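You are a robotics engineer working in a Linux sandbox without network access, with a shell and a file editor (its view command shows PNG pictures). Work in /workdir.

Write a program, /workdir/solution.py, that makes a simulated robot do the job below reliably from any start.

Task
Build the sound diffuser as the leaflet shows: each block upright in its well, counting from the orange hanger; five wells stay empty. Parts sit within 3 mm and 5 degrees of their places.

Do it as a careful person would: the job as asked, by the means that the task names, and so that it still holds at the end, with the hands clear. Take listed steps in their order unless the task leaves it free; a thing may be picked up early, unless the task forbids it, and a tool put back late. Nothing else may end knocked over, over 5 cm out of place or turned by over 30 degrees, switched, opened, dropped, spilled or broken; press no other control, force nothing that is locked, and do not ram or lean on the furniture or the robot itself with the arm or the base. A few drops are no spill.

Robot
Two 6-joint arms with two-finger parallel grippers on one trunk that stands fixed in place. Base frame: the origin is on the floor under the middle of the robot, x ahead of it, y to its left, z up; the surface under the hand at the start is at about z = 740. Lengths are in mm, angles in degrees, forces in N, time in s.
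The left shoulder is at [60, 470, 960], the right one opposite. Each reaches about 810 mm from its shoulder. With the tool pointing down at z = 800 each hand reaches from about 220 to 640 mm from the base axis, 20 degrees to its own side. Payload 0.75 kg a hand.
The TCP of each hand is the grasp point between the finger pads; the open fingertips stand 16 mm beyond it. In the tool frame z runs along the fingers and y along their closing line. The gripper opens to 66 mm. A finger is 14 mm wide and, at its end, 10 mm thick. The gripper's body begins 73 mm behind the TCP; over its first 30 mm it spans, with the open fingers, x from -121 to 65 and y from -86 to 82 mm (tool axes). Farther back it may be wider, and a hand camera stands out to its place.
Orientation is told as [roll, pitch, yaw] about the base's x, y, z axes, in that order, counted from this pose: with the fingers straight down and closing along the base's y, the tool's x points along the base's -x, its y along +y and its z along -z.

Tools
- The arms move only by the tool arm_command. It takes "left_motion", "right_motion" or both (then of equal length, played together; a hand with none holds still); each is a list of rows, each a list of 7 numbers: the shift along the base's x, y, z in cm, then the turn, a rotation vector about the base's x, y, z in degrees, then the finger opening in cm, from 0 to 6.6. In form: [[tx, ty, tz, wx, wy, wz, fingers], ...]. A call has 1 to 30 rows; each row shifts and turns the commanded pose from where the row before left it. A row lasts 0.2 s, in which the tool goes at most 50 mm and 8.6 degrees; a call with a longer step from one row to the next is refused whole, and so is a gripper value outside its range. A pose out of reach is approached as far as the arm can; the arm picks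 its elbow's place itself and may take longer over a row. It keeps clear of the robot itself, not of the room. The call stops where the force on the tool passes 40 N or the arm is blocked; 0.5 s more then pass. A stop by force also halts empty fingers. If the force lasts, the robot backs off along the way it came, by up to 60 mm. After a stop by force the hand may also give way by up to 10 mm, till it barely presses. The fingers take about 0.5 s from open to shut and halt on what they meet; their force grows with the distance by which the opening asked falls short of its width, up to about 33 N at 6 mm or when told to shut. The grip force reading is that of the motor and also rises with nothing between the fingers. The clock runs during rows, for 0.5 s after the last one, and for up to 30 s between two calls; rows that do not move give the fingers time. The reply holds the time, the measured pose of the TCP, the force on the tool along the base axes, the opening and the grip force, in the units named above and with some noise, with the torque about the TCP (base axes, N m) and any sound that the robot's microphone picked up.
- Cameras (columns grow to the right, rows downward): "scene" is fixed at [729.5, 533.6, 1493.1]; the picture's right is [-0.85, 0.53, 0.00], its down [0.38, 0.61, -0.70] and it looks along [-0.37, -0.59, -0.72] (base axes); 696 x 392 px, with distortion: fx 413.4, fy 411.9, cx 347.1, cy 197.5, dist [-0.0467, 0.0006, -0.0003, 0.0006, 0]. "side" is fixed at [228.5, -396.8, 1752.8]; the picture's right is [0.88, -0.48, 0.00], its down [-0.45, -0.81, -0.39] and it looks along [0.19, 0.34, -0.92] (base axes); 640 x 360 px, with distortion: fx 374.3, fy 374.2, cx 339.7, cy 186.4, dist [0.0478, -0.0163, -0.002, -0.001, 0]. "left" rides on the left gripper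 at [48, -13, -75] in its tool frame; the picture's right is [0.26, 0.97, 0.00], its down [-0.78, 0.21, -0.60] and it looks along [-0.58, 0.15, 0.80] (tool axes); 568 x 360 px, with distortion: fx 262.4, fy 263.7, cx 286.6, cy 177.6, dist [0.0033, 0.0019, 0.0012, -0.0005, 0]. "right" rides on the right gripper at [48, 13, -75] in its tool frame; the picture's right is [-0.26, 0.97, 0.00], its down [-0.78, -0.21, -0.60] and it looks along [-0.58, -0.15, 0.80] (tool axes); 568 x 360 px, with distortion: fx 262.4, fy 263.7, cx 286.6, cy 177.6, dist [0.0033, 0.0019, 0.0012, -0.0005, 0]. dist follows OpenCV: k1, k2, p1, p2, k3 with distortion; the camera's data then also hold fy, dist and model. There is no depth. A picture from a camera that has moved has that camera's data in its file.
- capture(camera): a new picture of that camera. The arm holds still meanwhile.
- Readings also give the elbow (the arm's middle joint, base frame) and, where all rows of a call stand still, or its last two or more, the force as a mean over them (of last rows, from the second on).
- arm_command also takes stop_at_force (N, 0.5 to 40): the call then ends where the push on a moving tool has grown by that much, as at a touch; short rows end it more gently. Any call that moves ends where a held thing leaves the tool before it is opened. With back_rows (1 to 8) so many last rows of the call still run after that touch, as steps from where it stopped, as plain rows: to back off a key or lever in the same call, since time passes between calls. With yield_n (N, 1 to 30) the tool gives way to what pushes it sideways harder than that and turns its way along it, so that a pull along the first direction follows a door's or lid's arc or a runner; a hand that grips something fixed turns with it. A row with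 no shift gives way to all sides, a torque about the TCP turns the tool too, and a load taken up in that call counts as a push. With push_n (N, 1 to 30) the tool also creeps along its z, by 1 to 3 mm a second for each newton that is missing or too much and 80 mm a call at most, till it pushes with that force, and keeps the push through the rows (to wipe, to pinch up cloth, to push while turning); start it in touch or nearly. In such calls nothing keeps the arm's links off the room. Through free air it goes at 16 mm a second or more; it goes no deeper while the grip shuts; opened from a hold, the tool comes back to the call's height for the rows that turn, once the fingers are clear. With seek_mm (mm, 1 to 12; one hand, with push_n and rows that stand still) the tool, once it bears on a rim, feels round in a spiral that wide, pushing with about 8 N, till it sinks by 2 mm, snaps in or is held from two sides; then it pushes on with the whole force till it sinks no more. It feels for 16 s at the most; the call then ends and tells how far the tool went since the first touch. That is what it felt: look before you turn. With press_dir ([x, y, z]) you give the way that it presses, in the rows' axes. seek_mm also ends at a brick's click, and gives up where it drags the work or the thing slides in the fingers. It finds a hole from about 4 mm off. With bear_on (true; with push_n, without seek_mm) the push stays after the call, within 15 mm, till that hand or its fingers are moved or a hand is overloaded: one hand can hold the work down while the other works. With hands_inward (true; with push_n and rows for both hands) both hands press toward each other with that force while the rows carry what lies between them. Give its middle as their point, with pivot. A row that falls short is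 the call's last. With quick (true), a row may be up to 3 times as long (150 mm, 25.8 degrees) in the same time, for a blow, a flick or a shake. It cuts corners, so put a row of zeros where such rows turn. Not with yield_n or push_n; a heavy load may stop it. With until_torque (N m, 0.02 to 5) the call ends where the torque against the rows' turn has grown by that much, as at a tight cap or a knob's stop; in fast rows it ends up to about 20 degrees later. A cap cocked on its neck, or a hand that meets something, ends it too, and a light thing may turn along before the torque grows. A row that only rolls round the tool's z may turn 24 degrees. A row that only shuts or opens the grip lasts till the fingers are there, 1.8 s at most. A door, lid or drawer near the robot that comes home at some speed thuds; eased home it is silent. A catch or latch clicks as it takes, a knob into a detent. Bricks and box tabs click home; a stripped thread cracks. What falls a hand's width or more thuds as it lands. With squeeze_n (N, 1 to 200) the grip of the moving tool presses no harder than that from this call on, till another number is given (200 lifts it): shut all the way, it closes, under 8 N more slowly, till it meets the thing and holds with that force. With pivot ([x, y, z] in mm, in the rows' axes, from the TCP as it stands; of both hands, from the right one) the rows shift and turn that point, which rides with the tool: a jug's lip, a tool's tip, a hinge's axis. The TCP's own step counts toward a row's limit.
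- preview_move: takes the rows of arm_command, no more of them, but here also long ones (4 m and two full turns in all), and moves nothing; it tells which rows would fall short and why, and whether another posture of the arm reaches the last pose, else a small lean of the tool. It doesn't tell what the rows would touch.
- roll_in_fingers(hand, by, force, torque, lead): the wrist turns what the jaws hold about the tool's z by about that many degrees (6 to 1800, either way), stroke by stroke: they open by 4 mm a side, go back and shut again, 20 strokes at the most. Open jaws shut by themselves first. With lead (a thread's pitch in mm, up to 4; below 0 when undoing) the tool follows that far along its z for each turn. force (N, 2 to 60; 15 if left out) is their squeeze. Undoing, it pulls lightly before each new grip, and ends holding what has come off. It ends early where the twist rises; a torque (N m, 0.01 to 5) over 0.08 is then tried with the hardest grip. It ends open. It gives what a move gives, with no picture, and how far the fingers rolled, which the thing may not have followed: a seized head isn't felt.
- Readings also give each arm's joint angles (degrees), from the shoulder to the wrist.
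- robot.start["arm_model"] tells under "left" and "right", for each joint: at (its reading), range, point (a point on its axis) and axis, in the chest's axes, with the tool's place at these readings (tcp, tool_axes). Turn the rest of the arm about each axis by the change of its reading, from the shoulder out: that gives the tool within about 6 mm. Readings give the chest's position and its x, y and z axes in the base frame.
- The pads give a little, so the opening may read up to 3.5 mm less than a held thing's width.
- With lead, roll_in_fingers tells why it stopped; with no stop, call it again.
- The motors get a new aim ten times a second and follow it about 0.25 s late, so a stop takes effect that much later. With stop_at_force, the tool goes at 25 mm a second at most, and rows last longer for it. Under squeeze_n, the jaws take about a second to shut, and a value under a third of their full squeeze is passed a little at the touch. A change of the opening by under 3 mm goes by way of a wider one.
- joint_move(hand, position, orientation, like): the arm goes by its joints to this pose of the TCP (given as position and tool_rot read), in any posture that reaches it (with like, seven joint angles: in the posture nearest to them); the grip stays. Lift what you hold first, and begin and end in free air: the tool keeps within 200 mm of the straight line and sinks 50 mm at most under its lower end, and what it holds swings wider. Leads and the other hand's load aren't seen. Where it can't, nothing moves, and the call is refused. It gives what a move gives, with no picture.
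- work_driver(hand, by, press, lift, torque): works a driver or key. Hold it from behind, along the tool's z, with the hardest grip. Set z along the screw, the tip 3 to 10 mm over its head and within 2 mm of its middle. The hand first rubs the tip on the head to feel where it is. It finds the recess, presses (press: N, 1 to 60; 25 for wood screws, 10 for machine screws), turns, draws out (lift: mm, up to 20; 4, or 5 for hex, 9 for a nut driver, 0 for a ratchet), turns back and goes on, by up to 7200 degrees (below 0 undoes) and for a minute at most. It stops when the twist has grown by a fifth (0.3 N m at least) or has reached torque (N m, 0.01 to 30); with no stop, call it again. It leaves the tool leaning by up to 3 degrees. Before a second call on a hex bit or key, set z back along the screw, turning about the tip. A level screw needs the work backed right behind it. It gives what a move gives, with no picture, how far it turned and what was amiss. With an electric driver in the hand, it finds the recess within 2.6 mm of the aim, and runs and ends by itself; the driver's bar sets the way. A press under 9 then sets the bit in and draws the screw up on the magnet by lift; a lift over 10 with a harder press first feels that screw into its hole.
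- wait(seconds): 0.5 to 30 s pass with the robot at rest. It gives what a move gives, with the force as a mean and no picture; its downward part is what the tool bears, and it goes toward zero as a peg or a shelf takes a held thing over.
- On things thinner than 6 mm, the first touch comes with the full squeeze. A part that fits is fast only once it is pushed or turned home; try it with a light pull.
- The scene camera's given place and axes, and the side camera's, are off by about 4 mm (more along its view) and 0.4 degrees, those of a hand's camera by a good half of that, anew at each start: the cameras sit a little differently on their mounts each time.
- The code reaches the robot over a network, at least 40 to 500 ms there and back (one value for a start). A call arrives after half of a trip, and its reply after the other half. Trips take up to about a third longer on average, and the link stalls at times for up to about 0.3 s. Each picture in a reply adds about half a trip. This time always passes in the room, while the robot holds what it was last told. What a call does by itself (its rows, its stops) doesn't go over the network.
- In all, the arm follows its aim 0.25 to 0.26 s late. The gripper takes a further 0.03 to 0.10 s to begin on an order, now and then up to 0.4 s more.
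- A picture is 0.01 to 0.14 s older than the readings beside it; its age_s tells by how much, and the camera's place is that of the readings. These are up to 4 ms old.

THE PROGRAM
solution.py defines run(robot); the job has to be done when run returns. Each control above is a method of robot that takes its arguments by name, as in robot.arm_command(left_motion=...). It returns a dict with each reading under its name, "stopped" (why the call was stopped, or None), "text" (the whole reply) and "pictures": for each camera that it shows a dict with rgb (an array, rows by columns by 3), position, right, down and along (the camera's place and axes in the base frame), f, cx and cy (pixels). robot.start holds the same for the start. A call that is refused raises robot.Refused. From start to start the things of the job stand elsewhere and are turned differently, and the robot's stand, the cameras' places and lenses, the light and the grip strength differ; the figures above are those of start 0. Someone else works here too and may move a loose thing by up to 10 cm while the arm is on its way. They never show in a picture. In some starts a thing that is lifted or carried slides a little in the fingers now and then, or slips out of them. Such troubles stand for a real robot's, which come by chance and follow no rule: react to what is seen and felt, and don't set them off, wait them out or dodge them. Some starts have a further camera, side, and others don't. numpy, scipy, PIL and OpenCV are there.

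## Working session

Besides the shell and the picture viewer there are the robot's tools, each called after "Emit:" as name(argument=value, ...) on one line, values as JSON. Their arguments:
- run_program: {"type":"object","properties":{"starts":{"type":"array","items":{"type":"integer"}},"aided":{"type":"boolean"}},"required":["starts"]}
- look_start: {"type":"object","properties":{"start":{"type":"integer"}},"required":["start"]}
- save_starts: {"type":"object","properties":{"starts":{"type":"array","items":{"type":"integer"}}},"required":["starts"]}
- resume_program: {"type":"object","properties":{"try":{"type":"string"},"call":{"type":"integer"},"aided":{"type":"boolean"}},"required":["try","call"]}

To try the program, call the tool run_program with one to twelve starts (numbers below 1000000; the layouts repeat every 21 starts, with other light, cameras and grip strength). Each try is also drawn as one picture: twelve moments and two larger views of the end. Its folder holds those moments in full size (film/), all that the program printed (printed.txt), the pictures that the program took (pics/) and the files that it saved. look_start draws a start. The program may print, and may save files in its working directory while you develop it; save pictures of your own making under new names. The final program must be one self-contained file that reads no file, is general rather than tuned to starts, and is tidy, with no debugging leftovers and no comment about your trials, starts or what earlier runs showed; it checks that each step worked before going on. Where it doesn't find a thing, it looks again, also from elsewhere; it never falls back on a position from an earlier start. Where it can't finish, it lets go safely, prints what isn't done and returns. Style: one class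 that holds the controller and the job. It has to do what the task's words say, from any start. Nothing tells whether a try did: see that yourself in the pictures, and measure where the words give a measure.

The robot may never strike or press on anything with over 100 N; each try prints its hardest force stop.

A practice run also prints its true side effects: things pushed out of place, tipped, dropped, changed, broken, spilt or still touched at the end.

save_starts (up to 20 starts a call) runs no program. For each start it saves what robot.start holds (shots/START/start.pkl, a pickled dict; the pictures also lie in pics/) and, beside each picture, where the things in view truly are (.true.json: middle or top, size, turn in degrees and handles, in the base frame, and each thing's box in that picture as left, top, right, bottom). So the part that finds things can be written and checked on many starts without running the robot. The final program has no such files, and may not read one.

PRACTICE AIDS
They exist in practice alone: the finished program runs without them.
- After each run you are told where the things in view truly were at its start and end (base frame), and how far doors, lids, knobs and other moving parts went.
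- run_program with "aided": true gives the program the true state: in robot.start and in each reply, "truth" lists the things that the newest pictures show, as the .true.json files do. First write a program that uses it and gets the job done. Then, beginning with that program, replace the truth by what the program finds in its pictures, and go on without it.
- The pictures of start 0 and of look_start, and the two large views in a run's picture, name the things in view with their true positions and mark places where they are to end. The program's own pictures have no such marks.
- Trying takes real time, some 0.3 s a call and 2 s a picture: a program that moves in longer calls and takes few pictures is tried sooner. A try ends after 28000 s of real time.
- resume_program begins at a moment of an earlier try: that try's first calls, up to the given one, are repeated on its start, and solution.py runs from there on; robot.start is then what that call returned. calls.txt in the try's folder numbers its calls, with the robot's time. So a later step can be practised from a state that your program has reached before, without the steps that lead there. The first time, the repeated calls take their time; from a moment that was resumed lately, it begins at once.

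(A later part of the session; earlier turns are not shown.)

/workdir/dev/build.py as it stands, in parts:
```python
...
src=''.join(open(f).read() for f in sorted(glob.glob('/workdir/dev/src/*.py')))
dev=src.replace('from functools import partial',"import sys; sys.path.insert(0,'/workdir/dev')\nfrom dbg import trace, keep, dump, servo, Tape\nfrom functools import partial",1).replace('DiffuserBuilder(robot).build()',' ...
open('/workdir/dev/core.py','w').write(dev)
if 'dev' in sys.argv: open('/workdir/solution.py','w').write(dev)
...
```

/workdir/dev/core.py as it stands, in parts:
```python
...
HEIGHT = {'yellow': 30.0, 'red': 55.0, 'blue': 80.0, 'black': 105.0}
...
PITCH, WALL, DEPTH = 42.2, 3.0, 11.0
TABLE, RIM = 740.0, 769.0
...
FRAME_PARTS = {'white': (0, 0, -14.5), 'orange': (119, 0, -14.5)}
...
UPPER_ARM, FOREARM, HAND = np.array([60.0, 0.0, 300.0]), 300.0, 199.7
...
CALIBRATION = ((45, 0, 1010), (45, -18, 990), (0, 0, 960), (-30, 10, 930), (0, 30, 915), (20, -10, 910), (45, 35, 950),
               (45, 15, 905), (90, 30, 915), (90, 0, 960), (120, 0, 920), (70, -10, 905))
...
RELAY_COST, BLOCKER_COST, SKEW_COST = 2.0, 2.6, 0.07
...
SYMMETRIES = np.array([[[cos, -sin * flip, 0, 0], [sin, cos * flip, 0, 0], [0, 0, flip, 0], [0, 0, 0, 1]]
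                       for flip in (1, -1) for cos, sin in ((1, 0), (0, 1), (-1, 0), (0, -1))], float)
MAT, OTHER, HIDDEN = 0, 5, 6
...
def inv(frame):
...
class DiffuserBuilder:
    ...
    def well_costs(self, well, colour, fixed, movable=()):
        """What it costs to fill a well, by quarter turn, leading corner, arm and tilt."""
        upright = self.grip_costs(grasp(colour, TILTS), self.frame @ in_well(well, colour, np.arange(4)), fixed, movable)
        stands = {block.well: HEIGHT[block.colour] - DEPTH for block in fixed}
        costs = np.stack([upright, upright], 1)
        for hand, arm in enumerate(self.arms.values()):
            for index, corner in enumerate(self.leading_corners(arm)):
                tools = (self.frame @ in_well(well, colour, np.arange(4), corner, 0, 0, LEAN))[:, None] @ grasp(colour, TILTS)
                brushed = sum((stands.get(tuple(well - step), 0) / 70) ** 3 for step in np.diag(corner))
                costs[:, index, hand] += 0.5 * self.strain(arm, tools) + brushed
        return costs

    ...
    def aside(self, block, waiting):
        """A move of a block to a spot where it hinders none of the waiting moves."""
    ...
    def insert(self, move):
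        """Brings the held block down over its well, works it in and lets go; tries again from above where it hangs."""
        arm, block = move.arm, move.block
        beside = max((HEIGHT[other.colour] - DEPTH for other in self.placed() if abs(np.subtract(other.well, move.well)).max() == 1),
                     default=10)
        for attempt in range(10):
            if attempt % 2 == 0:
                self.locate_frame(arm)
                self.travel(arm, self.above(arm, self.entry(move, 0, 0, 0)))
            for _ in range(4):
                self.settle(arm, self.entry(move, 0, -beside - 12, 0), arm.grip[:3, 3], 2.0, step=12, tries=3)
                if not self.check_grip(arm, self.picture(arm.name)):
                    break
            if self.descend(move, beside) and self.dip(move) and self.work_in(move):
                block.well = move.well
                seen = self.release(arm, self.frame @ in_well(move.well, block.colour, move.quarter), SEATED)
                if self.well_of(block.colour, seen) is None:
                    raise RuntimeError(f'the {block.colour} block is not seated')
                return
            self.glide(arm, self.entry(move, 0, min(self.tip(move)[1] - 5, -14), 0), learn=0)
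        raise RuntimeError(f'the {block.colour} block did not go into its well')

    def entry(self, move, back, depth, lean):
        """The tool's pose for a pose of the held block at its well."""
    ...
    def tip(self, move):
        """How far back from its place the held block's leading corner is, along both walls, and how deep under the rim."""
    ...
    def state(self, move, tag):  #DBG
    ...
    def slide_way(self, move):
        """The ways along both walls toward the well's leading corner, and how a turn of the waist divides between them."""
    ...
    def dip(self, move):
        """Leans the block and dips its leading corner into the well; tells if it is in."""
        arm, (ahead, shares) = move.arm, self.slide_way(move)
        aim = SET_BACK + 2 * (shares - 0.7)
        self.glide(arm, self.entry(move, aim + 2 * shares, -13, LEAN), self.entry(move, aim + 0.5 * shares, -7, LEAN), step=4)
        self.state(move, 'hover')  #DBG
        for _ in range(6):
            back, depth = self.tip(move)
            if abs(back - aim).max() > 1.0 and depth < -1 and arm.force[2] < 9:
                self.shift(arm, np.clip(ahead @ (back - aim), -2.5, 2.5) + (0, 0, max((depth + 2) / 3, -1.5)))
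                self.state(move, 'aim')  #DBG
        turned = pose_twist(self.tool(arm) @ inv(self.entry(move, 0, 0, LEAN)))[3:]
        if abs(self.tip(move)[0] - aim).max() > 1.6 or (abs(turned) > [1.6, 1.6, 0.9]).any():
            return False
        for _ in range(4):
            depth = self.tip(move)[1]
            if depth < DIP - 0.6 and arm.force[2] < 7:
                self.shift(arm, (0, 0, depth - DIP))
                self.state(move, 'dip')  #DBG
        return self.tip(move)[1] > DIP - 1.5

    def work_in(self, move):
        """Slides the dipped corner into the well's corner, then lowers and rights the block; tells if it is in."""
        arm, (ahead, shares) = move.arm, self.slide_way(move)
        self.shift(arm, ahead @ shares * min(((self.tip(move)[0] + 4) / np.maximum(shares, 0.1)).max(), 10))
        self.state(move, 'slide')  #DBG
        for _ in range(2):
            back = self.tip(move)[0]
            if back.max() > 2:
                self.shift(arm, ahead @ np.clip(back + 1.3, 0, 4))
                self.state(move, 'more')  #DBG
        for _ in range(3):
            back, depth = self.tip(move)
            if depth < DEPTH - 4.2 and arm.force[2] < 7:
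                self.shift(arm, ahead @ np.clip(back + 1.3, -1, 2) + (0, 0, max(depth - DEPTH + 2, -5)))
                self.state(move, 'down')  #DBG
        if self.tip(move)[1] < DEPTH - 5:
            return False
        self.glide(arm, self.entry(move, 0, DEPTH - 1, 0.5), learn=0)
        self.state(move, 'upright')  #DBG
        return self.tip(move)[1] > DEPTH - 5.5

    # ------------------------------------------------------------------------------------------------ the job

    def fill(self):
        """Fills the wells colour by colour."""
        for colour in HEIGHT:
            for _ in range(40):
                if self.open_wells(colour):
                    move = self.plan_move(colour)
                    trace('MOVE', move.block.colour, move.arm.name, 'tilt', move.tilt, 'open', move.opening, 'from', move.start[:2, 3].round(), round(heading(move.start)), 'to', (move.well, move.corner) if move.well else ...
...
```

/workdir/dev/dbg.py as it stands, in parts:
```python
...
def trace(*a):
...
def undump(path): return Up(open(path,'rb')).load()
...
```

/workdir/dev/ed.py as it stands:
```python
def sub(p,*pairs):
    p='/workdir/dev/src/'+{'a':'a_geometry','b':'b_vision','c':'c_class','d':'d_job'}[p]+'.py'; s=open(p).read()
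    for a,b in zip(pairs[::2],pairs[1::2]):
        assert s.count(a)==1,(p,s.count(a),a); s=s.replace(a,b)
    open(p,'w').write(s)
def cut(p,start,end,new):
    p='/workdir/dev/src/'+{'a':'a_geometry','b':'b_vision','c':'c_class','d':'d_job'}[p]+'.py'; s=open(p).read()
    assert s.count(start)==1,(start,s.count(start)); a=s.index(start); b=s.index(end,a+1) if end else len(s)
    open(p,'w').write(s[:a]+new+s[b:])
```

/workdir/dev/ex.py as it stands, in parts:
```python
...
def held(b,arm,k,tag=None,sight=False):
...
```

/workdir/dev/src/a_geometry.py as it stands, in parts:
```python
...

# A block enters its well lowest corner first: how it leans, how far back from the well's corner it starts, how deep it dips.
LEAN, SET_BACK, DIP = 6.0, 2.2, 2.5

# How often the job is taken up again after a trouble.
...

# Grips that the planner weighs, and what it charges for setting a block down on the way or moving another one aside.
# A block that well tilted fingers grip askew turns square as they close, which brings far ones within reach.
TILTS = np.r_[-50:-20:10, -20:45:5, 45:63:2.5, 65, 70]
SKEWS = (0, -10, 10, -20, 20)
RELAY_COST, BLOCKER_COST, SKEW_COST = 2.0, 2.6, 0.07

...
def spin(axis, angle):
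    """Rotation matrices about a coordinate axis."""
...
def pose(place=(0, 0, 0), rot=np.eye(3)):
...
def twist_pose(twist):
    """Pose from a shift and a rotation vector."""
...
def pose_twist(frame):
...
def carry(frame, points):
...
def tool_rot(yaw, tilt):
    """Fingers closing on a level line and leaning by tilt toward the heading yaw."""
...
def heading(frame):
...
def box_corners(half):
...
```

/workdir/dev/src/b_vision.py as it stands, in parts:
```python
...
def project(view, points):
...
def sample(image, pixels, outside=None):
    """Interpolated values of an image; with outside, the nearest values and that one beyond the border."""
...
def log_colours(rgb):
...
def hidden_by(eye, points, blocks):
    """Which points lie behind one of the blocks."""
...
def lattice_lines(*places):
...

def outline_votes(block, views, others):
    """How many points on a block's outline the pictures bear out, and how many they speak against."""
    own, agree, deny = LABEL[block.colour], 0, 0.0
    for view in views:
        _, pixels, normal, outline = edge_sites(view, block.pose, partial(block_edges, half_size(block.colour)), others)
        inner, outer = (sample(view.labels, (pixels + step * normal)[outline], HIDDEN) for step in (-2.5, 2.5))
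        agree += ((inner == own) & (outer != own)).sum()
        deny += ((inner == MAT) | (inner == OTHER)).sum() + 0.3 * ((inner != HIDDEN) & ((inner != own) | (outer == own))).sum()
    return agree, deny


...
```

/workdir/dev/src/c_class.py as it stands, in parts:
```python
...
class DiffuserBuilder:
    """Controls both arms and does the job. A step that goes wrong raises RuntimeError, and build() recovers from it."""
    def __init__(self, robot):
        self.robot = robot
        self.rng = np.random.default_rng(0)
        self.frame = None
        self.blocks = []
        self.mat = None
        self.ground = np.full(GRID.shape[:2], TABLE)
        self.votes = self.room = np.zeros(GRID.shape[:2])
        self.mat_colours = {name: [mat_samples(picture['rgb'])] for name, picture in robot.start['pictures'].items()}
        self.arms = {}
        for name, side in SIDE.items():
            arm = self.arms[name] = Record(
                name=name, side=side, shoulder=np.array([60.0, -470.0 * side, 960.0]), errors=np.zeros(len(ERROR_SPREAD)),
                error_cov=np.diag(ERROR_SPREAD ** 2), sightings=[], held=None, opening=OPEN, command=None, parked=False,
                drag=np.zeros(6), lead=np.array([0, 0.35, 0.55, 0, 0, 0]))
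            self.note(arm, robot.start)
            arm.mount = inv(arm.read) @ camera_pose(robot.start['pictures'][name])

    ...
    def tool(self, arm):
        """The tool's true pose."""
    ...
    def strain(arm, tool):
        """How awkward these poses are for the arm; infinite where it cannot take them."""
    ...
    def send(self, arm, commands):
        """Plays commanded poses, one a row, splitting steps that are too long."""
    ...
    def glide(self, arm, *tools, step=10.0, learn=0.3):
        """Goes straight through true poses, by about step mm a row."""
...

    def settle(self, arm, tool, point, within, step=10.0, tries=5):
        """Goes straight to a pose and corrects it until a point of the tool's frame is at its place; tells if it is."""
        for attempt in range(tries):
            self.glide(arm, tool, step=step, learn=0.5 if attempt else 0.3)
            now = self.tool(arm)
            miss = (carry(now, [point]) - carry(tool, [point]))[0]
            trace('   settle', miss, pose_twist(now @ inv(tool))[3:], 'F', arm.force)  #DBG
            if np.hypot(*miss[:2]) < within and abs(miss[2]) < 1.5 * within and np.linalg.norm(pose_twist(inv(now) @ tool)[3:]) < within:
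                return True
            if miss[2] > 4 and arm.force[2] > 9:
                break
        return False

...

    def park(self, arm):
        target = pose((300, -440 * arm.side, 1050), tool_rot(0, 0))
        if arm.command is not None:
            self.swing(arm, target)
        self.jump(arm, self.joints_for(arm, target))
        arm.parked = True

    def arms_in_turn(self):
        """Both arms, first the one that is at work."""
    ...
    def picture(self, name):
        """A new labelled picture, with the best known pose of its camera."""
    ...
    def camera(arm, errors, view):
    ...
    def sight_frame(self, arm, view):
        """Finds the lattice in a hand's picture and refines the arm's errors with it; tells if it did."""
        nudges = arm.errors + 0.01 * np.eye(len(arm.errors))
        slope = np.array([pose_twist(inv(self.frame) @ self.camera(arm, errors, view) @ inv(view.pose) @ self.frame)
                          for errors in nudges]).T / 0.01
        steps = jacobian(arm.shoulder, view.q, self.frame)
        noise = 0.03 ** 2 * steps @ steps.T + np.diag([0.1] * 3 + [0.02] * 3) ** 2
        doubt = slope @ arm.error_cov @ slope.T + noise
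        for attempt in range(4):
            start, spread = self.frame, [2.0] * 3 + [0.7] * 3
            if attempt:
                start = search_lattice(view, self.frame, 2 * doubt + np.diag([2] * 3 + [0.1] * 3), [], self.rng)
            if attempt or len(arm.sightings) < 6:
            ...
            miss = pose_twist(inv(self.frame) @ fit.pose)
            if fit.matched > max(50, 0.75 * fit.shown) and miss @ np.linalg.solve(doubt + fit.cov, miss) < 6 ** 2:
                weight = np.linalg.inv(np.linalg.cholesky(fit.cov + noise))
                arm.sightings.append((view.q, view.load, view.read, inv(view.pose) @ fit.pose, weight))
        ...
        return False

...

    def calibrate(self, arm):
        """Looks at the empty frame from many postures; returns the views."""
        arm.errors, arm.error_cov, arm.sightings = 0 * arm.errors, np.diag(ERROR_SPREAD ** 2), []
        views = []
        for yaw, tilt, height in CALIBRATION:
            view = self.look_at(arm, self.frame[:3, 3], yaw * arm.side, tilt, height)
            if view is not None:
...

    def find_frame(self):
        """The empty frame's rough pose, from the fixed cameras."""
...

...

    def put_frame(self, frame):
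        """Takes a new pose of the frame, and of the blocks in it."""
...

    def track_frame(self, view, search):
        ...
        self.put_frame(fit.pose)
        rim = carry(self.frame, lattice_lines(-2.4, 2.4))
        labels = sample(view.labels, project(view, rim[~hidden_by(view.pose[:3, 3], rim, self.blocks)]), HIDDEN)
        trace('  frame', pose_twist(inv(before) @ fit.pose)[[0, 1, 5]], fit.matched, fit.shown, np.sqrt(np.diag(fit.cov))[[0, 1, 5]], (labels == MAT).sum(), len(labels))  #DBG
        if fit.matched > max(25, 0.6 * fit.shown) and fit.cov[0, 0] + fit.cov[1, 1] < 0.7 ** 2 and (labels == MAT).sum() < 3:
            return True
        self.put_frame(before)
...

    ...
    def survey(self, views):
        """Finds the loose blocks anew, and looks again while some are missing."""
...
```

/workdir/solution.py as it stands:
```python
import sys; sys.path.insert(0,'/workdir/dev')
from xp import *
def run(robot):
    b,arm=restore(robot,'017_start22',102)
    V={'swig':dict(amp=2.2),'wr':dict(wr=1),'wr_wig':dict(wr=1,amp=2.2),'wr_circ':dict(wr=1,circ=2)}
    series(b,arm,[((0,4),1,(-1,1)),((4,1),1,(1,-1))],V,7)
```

```bash
cd /workdir/dev
rm -f cal7_*.pkl sites.pkl scene_*.png side.png z2.png
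find ../runs/00[2-9]* ../runs/01[0-4]* -name '*.pkl' -delete
for d in ../runs/015_*; do ls $d/views | tail -n +61 | sed "s#^#$d/views/#" | xargs -r rm; done
cp src/*.py src_ctx5/; echo '{}' > drops.json
cat > ins.py <<'E'
import sys,re,glob
# one line per move
for run in sys.argv[1:]:
  for d in sorted(glob.glob(f'/workdir/runs/{run}*')):
    print('==',d.split('/')[-1]); line=''
    for l in open(d+'/out.txt'):
        w=l.split()
        if len(w)<2: continue
        k=w[1]
        if k=='MOVE':
            if line: print(line)
            m=re.match(r'\s*(\d+) MOVE (\w+) (\w)\w+ tilt (\S+) open (\S+) from .* to (\(\(\d, \d\)|\[.*\]) ?',l)
            line='%s %s %s t%d%s %s:'%(m[1],m[2],m[3],float(m[4]),'' if m[5]=='54.0' else ' sk',m[6].replace('((','(') if m[6][0]=='(' else 'table')
        elif k=='hover': line+=' h'
        elif k=='dip': line+='.'
        elif k=='slide': line+='s%.0f'%float(re.search(r'depth (\S+)',l)[1])
        elif k=='down': line+='D%.0f'%float(re.search(r'depth (\S+)',l)[1])
        elif k=='upright': line+=' U%.0f'%float(re.search(r'depth (\S+)',l)[1])
        elif k=='grip' and 'SLID' in l: line+=' <%s>'%re.search(r'slide (\S+)',l)[1]
        elif k=='TROUBLE': line+=' !'+' '.join(w[2:])[:50]+'@'+w[0]
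        elif k=='survey': line+=' S'+''.join(re.findall(r'\d',l.split('survey')[1]))
    print(line)
E
du -sh /workdir; cat allplan.py plansim.py dv.py vv.py sl.py; ls ../runs/015_start15/views | head -40 | tr '\n' ' '
```

```text
380M	/workdir
from pv import *
import dbg; dbg.S['quiet']=True
def get(s):
    g=sorted(glob.glob(f'../runs/*_start{s}/survey_*.pkl'))
    if not os.path.exists(f'b_{s}.pkl'):
        if g:
            run=os.path.dirname(g[-1]); d,V=undump(sorted(glob.glob(run+'/survey_*.pkl'))[0]); b=builder(d)
        elif os.path.exists(f'cal7_{s}.pkl'):
            b,L=pickle.load(open(f'cal7_{s}.pkl','rb')); V=[v for v in L['views'] if v.name in SIDE]; b.mat=None; b.blocks=[]; b.frame[2,3]=RIM; b.map_table(V); b.find_blocks(V)
        else: return
        b.votes=0; b.map_room(V); pickle.dump(b,open(f'b_{s}.pkl','wb'))
    return pickle.load(open(f'b_{s}.pkl','rb'))
if __name__=='__main__':
  for s in map(int,sys.argv[1:]):
    b=get(s)
    if b is None: continue
    print(s,len(b.blocks),simulate(b,len(sys.argv)==2),flush=True)
    if len(b.placed())<20:
        c=next(c for c in HEIGHT if b.open_wells(c)); print('    wells',b.open_wells(c),'stuck',[(k.colour,k.pose[:2,3].round(),round(heading(k.pose))) for k in b.blocks if k.well is None and not np.isfinite(b.pick_costs(k).costs.min())])
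from dv import *
from dbg import undump
import core
def builder(d):
    b=DiffuserBuilder.__new__(DiffuserBuilder); b.__dict__.update(d); return b
def simulate(b,verbose=False):
    t0=time.process_time(); n=0; tilts=[0]; aside=0
    while True:
        colour=next((c for c in HEIGHT if b.open_wells(c)),None)
        if colour is None or n>70: break
        try: m=b.plan_move(colour)
        except RuntimeError as e: print('   FAIL',e,len(b.placed())); break
        n+=1; tilts.append(m.tilt); aside+=m.block.colour!=colour
        if verbose: print(m.block.colour,m.arm.name,m.tilt,m.start[:2,3].round(),round(heading(m.start)),(m.well,m.corner) if m.well else m.end[:2,3].round(),round(heading(m.end)),'%.1f'%m.cost)
        m.block.pose=m.end; m.block.well=m.well
    return 'moves %d aside %d tilts %d..%d cpu %.0f'%(n,aside,min(tilts),max(tilts),time.process_time()-t0)
if __name__=='__main__':
  for s in map(int,sys.argv[1:]):
    b,L=pickle.load(open(f'cal7_{s}.pkl','rb')); V=[v for v in L['views'] if v.name in SIDE]
    b.mat=None; b.blocks=[]; t0=time.process_time(); import dbg; dbg.S['quiet']=True; b.map_table(V); b.find_blocks(V); print(s,len(b.blocks),time.process_time()-t0)
    print(simulate(b,len(sys.argv)==2))
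import os
os.environ['OMP_NUM_THREADS']=os.environ['OPENBLAS_NUM_THREADS']='1'
from core import *
from lib import sheet
import pickle, json, glob, time
np.set_printoptions(linewidth=200,suppress=True,precision=2)
def log(run,s): return pickle.load(open(f'/workdir/runs/{run:03d}_start{s}/log.pkl','rb'))
PAL=np.array([(40,110,60),(255,220,0),(230,30,30),(40,90,255),(0,0,0),(220,220,220),(150,0,150)],np.uint8)
def dots(im,uv,col=(255,0,0),k=2):
    for u in uv:
        if abs(u).max()<5000: cv2.circle(im,tuple(np.round((u+.5)*k-.5).astype(int).tolist()),1,col,-1)
def big(v,k=2): return cv2.resize(v.rgb,None,fx=k,fy=k,interpolation=cv2.INTER_CUBIC)
def scatter(x,y,c,title='',W=260,H=240):
    im=np.full((H,W,3),255,np.uint8); x0,x1,y0,y1=x.min(),x.max()+1e-6,y.min(),y.max()+1e-6
    for a,b,k in zip(x,y,c): cv2.circle(im,(int(8+(a-x0)/(x1-x0)*(W-16)),int(H-18-(b-y0)/(y1-y0)*(H-36))),1,(220,0,0) if k>0 else (0,0,220),-1)
    cv2.putText(im,'%s y %.2f..%.2f'%(title,y0,y1),(2,12),0,.42,(0,0,0)); cv2.putText(im,'x %.2f..%.2f'%(x0,x1),(2,H-3),0,.42,(0,0,0)); im[:,-1]=im[-1]=0; return im
from dv import *
from dbg import undump
def load(run,call): return undump(glob.glob(f'../runs/{run}/views/{call:04d}.pkl')[0])
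def panel(v,blocks,frame=None,k=1):
    im=big(v,k); im=np.uint8(255*(im/255.)**0.6)
    for b in blocks:
        _,px,_,_=edge_sites(v,b.pose,partial(block_edges,half_size(b.colour)),[o for o in blocks if o is not b]); dots(im,px[::2],(255,0,255),k)
    return np.hstack([im,cv2.resize(PAL[v.labels],None,fx=k,fy=k,interpolation=0)])
if __name__=='__main__':
    R=[]
    for a in sys.argv[1:]:
        run,call=a.split(':'); v,f,B,A=load(run,int(call)); R.append(panel(v,B))
    cv2.imwrite('z.png',np.vstack(R)[...,::-1])
from dv import *
def servo_log(run):
    R=[]
    with open(f'../runs/{run}/servo.pkl','rb') as f:
        while True:
            try: R.append(pickle.load(f))
            except EOFError: return R
if __name__=='__main__':
    run,a,b=sys.argv[1],int(sys.argv[2]),int(sys.argv[3])
    for call,arm,rows,last,q,read,drag,lead,force,tq,load,gap,gf,t in servo_log(run):
        sh=np.array([60,-470*SIDE[arm],960.])
        if a<=call<=b: print(call,arm,len(rows),'cmd',backward(sh,last).round(1),'q',q.round(1),'drag',drag.astype(int),'lead',lead.round(1),'F',force,gap,t)
0006.pkl 0008.pkl 0010.pkl 0012.pkl 0014.pkl 0016.pkl 0018.pkl 0020.pkl 0022.pkl 0024.pkl 0026.pkl 0028.pkl 0031.pkl 0033.pkl 0035.pkl 0037.pkl 0039.pkl 0041.pkl 0043.pkl 0045.pkl 0047.pkl 0049.pkl 0051.pkl 0053.pkl 0058.pkl 0060.pkl 0062.pkl 0064.pkl 0066.pkl 0068.pkl 0070.pkl 0072.pkl 0075.pkl 0077.pkl 0079.pkl 0081.pkl 0083.pkl 0085.pkl 0087.pkl 0089.pkl 
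```

```bash
cd /workdir/dev
python - <<'E'
from ed import *
sub('b','''def outline_votes(''','''def outline_misses(view, frame, blocks):
    """How often the mat shows within the frame's walls and something pale round them, as with a lattice that is a row off."""
    inner, outer = carry(frame, lattice_lines(-2.4, 2.4)), carry(frame, lattice_lines(-3, 3) + [0, 0, TABLE - RIM])
    body = Record(colour='white', pose=frame @ pose(FRAME_PARTS['white']))
    return [(sample(view.labels, project(view, points[~hidden_by(view.pose[:3, 3], points, hiding)]), HIDDEN) == label).sum()
            for points, hiding, label in ((inner, blocks, MAT), (outer, blocks + [body], OTHER))]


def outline_votes(''')
E
python build.py
cat > ol.py <<'E'
from vv import *
import sys
for run in sys.argv[1:]:
    files=sorted(glob.glob(f'../runs/{run}/views/*.pkl')); _,F,_,A=undump(files[-1]); print(run)
    _,F,_,A=undump([f for f in files if int(f[-8:-4])<=60][-1])
    for f in files:
        if int(f[-8:-4])>55: break
        v=undump(f)[0]
        if v.name not in A: continue
        arm=Record(**A[v.name]); v.pose=DiffuserBuilder.camera(arm,arm.errors,v)
        print(f[-8:-4],v.name[0],*['%2d/%-2d'%tuple(outline_misses(v,F@pose((x*PITCH,y*PITCH,0)),[])) for x,y in ((0,0),(1,0),(-1,0),(0,1),(0,-1))],sep='  ')
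E
python ol.py 015_start15 015_start16 015_start17 015_start18 > o1.txt; paste <(sed -n 1,25p o1.txt) <(sed -n 26,50p o1.txt | cut -c8-) <(sed -n 51,75p o1.txt| cut -c8-) <(sed -n 76,100p o1.txt| cut -c8-)
```

```text
015_start15	rt16	rt17	rt18
0006  l   0/0    8/8    5/9    9/6    4/9 	   0/0    8/6    1/10   5/9   10/6 	   0/0    9/7    4/10   6/8    7/7 	   0/0   14/6    7/10  11/0    4/9 
0008  l   0/0   12/3    3/9   13/0    2/9 	   0/0   11/3    4/9   12/0    4/10	   0/2   13/3    4/10  10/7    5/12	   0/0   14/0    0/10  12/0    3/7 
0010  l   0/0    8/5    0/0   10/4    0/9 	   0/0    7/5    0/0    7/4    1/9 	   0/0    7/5    0/0    7/4    3/9 	   0/0    6/3    0/0   14/3    4/8 
0012  l   0/0    6/3    2/0    8/2    1/9 	   0/0    4/3    3/0    8/3    4/9 	   0/0    6/4    4/0    9/4    4/9 	   0/0    1/1    0/0   14/0    0/6 
0014  l   0/0    9/6    2/0    6/5    0/7 	   0/0    7/5    1/0    9/5    2/7 	   0/0    4/6    1/0    6/5    4/7 	   0/0    9/5    1/0    9/6    5/8 
0016  l   0/0    9/8    1/0   10/0    0/9 	   0/0    8/9    0/0    6/3    3/9 	   0/0    9/9    0/8    3/3    4/8 	   0/0    9/6    1/0   14/0    0/9 
0018  l   0/1   10/10   3/0    9/0    5/8 	   0/1    8/7    3/0    8/1   10/9 	   0/0    8/10   5/0    7/0    9/8 	   0/0    9/9    5/0   11/0   11/8 
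0020  l   0/0    7/2    2/0    5/0    6/4 	   0/0    7/2    1/0    5/0    9/5 	   0/0    8/2    2/0    5/0    7/5 	   0/0    8/2    2/0    7/0    9/5 
0022  l   0/0    9/8    3/8    2/0    3/5 	   0/0    7/7    0/8    1/0    9/6 	   0/0    8/6    3/8    2/0    9/5 	   0/0    9/6    1/8    2/0   10/5 
0024  l   0/1    8/8    4/9    4/1    6/11	   0/2    8/7    0/10   1/2   10/9 	   0/2    9/7    2/9    0/11   9/7 	   0/0    7/9    4/9   14/0   13/10
0026  l   0/2    6/8    8/6    2/2    3/12	   0/2    9/9    5/6    1/2    5/8 	   0/2    8/9    8/7    0/2    5/6 	   0/3    9/9    7/5    9/3    5/13
0028  l   0/0    5/4    5/7   11/0    3/8 	   0/0    6/4    0/8    6/0    7/9 	   0/0    8/4    1/8    6/0    7/9 	   0/0    8/2    3/0    9/0    9/8 
0031  r   0/0    9/7    5/10   7/7    6/10	   0/0    7/7    3/9    4/8    7/8 	   0/0    9/8    4/10   3/8   10/4 	   0/0    8/8    3/10   8/8    9/9 
0033  r   0/0   12/3    5/9    5/9    5/4 	   0/0   12/2    0/9    1/9   13/0 	   0/0   12/2    4/8    2/9   14/0 	   0/2   10/5    5/10   5/12   9/7 
0035  r   0/0    9/5    0/8    3/9    5/4 	   0/0    7/5    0/0    3/9   12/4 	   0/0    6/5    0/0    1/9   11/4 	   0/0   11/4    0/9    4/9    8/5 
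0037  r   0/0    5/4    3/0    3/9    6/4 	   0/0    5/3    1/0    1/9   11/3 	   0/0    5/3    3/0    1/9   12/3 	   0/0    6/5    5/1    5/0    8/5 
0039  r   0/0    9/6    1/0    5/7    4/5 	   0/0    8/6    1/0    5/7    6/6 	   0/0    9/6    1/0    3/7    8/5 	   0/0    7/6    1/0    5/7    7/5 
0041  r   0/0   12/9    0/8    2/8    1/3 	   0/0    8/8    0/0    0/8   12/0 	   0/0    9/8    1/0    1/9    8/0 	   0/0   10/2    0/8    3/5    5/4 
0043  r   0/0    9/8    7/0    7/8    4/0 	   0/0   10/5    1/0    8/8    8/0 	   0/0   10/8    3/0    5/7   11/0 	   0/0   12/8    5/0   10/7   10/0 
0045  r   0/0    9/2    2/0    4/5    6/0 	   0/0    8/2    2/0    5/5    6/0 	   0/0    9/3    2/0    8/5    7/0 	   0/0   11/2    2/0    9/4    7/0 
0047  r   0/0    6/6    5/7   10/5    1/0 	   0/0    8/6    0/7    7/5    1/0 	   0/0    7/6    2/7    6/7    2/0 	   0/0   10/6    1/7   10/5    2/0 
0049  r   0/2    8/7    4/9   10/7    0/11	   0/2    8/8    1/8    8/12   4/2 	   0/2    7/7    4/9   10/12   2/2 	   0/2    9/5    1/9   11/7    0/11
0051  r   0/2    8/8    8/5    6/7    0/2 	   0/3    8/8    4/7    6/13   3/3 	   0/3    6/8    7/6    6/12   1/3 	   0/1    9/7    7/5    9/4    0/1 
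0053  r   0/0    8/5    3/8    9/7    6/7 	   0/0    4/3    2/7    6/8    9/0 	   0/0    6/3    4/6    5/8   11/0 	   0/0    9/4    2/10   9/6    4/7 
```

```bash
cd /workdir/dev
python - <<'E'
from ed import *
sub('a','''# A block enters its well lowest corner first: how it leans, how far back from the well's corner it starts, how deep it dips.
LEAN, SET_BACK, DIP = 6.0, 2.2, 2.5
''','''# A block enters its well lowest corner first: how it leans, how far back from the well's corner it starts, how deep it dips,
# and how far it is twisted to and fro as it goes in.
LEAN, SET_BACK, DIP, TWIST = 6.0, 2.2, 2.3, 2.2
''','''RELAY_COST, BLOCKER_COST, SKEW_COST = 2.0, 2.6, 0.07''','''RELAY_COST, BLOCKER_COST, SKEW_COST, SNAG_COST = 2.0, 2.6, 0.07, 1.5''',
'''# Grips that the planner weighs, and what it charges for setting a block down on the way or moving another one aside.
# A block that well tilted fingers grip askew turns square as they close, which brings far ones within reach.
TILTS = np.r_[-50:-20:10, -20:45:5, 45:63:2.5, 65, 70]
SKEWS = (0, -10, 10, -20, 20)
''','''# Grips that the planner weighs. A block that well tilted fingers grip askew turns square as they close,
# which brings far ones within reach.
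TILTS = np.r_[-50:-20:10, -20:45:5, 45:63:2.5, 65, 70]
SKEWS = (0, -10, 10, -20, 20)

# What it charges for setting a block down on the way, moving another one aside, a degree of skew, and a way in that has failed.
''',
'from functools import partial\n','from collections import Counter\nfrom functools import partial\n')
cut('b','def outline_misses','def outline_votes','''def frame_outline_fits(view, frame, blocks):
    """Whether no mat shows within the frame's walls and nothing pale round them, as they would with a lattice a row off."""
    inner, outer = carry(frame, lattice_lines(-2.4, 2.4)), carry(frame, lattice_lines(-3, 3) + [0, 0, TABLE - RIM])
    body = Record(colour='white', pose=frame @ pose(FRAME_PARTS['white']))
    inner, outer = (sample(view.labels, project(view, points[~hidden_by(view.pose[:3, 3], points, hiding)]), HIDDEN)
                    for points, hiding in ((inner, blocks), (outer, blocks + [body])))
    trace('  outline', (inner == MAT).sum(), (outer == OTHER).sum())  #DBG
    return (inner == MAT).sum() < 3 and (outer == OTHER).sum() < 5


def orangeness(views, points):
    """How clearly most pictures show orange at each group of points."""
    colours = np.array([sample(log_colours(view.rgb), project(view, points)) for view in views])
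    return np.median((-np.diff(colours)).min(-1), axis=(0, 2))


''')
sub('c','''        self.blocks = []
''','''        self.blocks = []
        self.snags = Counter()
''','''            if fit.matched > max(50, 0.75 * fit.shown) and miss @ np.linalg.solve(doubt + fit.cov, miss) < 6 ** 2:
''','''            if (fit.matched > max(50, 0.75 * fit.shown) and miss @ np.linalg.solve(doubt + fit.cov, miss) < 6 ** 2
                    and frame_outline_fits(view, fit.pose, [])):
''','''    def park(self, arm):
        target = pose((300, -440 * arm.side, 1050), tool_rot(0, 0))
''','''    def park(self, arm, outward=0.0):
        target = pose((300, -(440 + outward) * arm.side, 1050), tool_rot(0, 0))
''','''    def calibrate(self, arm):
        """Looks at the empty frame from many postures; returns the views."""
''','''    def calibrate(self, arm, stray):
        """Looks at the empty frame from many postures, varied by up to stray degrees; returns the views."""
''','''        for yaw, tilt, height in CALIBRATION:
''','''        for yaw, tilt, height in CALIBRATION + stray * self.rng.uniform(-1, 1, (len(CALIBRATION), 3)) * [1, 0.4, 1]:
''','''        rim = carry(self.frame, lattice_lines(-2.4, 2.4))
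        labels = sample(view.labels, project(view, rim[~hidden_by(view.pose[:3, 3], rim, self.blocks)]), HIDDEN)
''','',''', (labels == MAT).sum(), len(labels))  #DBG''',''')  #DBG''',
'''        if fit.matched > max(25, 0.6 * fit.shown) and fit.cov[0, 0] + fit.cov[1, 1] < 0.7 ** 2 and (labels == MAT).sum() < 3:
''','''        if (fit.matched > max(25, 0.6 * fit.shown) and fit.cov[0, 0] + fit.cov[1, 1] < 0.7 ** 2
                and frame_outline_fits(view, self.frame, self.blocks)):
''')
cut('c','    def find_frame','    def put_frame','''    def find_frame(self, outward):
        """The empty frame's rough pose from the fixed cameras, with the hands parked that much farther out."""
        for arm in self.arms_in_turn():
            self.park(arm, outward)
        views = [self.picture(name) for name in self.mat_colours if name not in self.arms]
        return max(map(frame_from_above, views), key=lambda match: match[0])[1]

    def set_up(self):
        """Finds the frame, calibrates both arms on it and surveys the table; a second time, from other postures."""
        stray = 0 if self.frame is None else self.rng.uniform(5, 15)
        self.frame = self.find_frame(10 * stray)
        views = [self.calibrate(arm, stray) for arm in self.arms.values()]
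        if abs(pose_twist(inv(self.frame) @ self.find_frame(10 * stray))).max() > 12:
            raise RuntimeError('the frame was moved while the arms were calibrated on it')
        ways = self.frame @ SYMMETRIES[:4]
        hangers = carry(ways, FRAME_PARTS['orange'] + box_corners((4, 13, 0)) + [0, 0, 11])
        scores = np.minimum(*(orangeness(own, hangers) for own in views))
        trace('frame', self.frame[:3, 3], heading(self.frame), [100 * orangeness(own, hangers) for own in views])  #DBG
        if scores.max() < 0.15:
            raise RuntimeError("the hands' cameras do not both show the hanger")
        self.frame = ways[scores.argmax()]
        self.survey(sum(views, []))

''')
sub('c','''    def settle(self''','''    def wriggle(self, arm, step, sway):
        """Shifts the held block by step, and level by sway with the wrist alone, twisting it so that it does not stick."""
        wrist = arm.command[:3, 3] - arm.command[:3, 2] * HAND
        base = arm.command[:3, 3] - self.tool(arm)[:3, 3] + arm.held.pose[:3] @ [0, 0, -HEIGHT[arm.held.colour] / 2, 1]
        swing = np.r_[step, np.degrees([-sway[1], sway[0], 0]) / (base - wrist)[2]]
        swung = pose(wrist) @ twist_pose(np.outer(np.minimum(np.arange(1, 9) / 6, 1), swing)) @ pose(-wrist)
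        self.send(arm, swung @ pose(base, spin(2, TWIST * np.tile([1, 0, -1, 0], 2))) @ pose(-base) @ arm.command)

    def settle(self''')
cut('d','    def work_in','    # ------------------------------------------------------------------------------------------------ the job','''    def work_in(self, move):
        """Slides the dipped corner into the well's corner, then lowers and rights the block; tells if it is in."""
        arm, (ahead, shares) = move.arm, self.slide_way(move)
        back = self.tip(move)[0]
        self.wriggle(arm, ahead @ shares * (back @ shares + 5) - (0, 0, 1), 1.3 * ahead @ (back - back @ shares * shares))
        self.state(move, 'slide')  #DBG
        for _ in range(3):
            back, depth = self.tip(move)
            if 1 < depth < DEPTH - 4.2 and abs(back).max() < 4 and arm.force[2] < 9:
                self.wriggle(arm, ahead @ shares + (0, 0, max(depth - DEPTH + 2, -5)), ahead @ np.clip(back - 1, 0, 2))
                self.state(move, 'down')  #DBG
        if self.tip(move)[1] < DEPTH - 5:
            return False
        self.glide(arm, self.entry(move, 0, DEPTH - 1, 0.5), learn=0)
        self.state(move, 'upright')  #DBG
        return self.tip(move)[1] > DEPTH - 5.5

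''')
sub('d','''aim + 2 * shares, -13, LEAN), self.entry(move, aim + 0.5 * shares, -7, LEAN)''','''aim + 2 * shares, -14, LEAN), self.entry(move, aim + 0.5 * shares, -8, LEAN)''',
'''        raise RuntimeError(f'the {block.colour} block did not go into its well')''','''        self.snags[move.well, arm.name, tuple(move.corner)] += 1
        raise RuntimeError(f'the {block.colour} block did not go into its well')''',
'''                costs[:, index, hand] += 0.5 * self.strain(arm, tools) + brushed
''','''                costs[:, index, hand] += 0.5 * self.strain(arm, tools) + brushed + SNAG_COST * self.snags[well, arm.name, tuple(corner)]
''')
E
sed -i "s/src.replace('from functools import partial',\(.*\)nfrom functools import partial\"/src.replace('from collections import Counter',\1nfrom collections import Counter\"/" build.py; cat build.py; python build.py dev; python -c "import core"; head -12 ../solution.py
```

```text
import glob,sys
src=''.join(open(f).read() for f in sorted(glob.glob('/workdir/dev/src/*.py')))
dev=src.replace('from collections import Counter',"import sys; sys.path.insert(0,'/workdir/dev')\nfrom dbg import trace, keep, dump, servo, Tape\nfrom collections import Counter",1).replace('DiffuserBuilder(robot).build()','DiffuserBuilder(Tape(robot)).build()')
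open('/workdir/dev/core.py','w').write(dev)
if 'dev' in sys.argv: open('/workdir/solution.py','w').write(dev)
if 'final' in sys.argv:
    out=''.join(l for l in src.splitlines(True) if '#DBG' not in l)
    while '\n\n\n ' in out: out=out.replace('\n\n\n ','\n\n ')
    open('/workdir/solution.py','w').write(out)
"""Builds the sound diffuser: twenty blocks go upright into the wells of the frame, as the leaflet shows.

Each arm is calibrated on the frame's lattice with its own camera, so all places are known relative to the frame.
Lengths are in mm and angles in degrees; poses are 4 x 4 matrices.
"""
import sys; sys.path.insert(0,'/workdir/dev')
from dbg import trace, keep, dump, servo, Tape
from collections import Counter
from functools import partial
from itertools import product
from types import SimpleNamespace as Record
```

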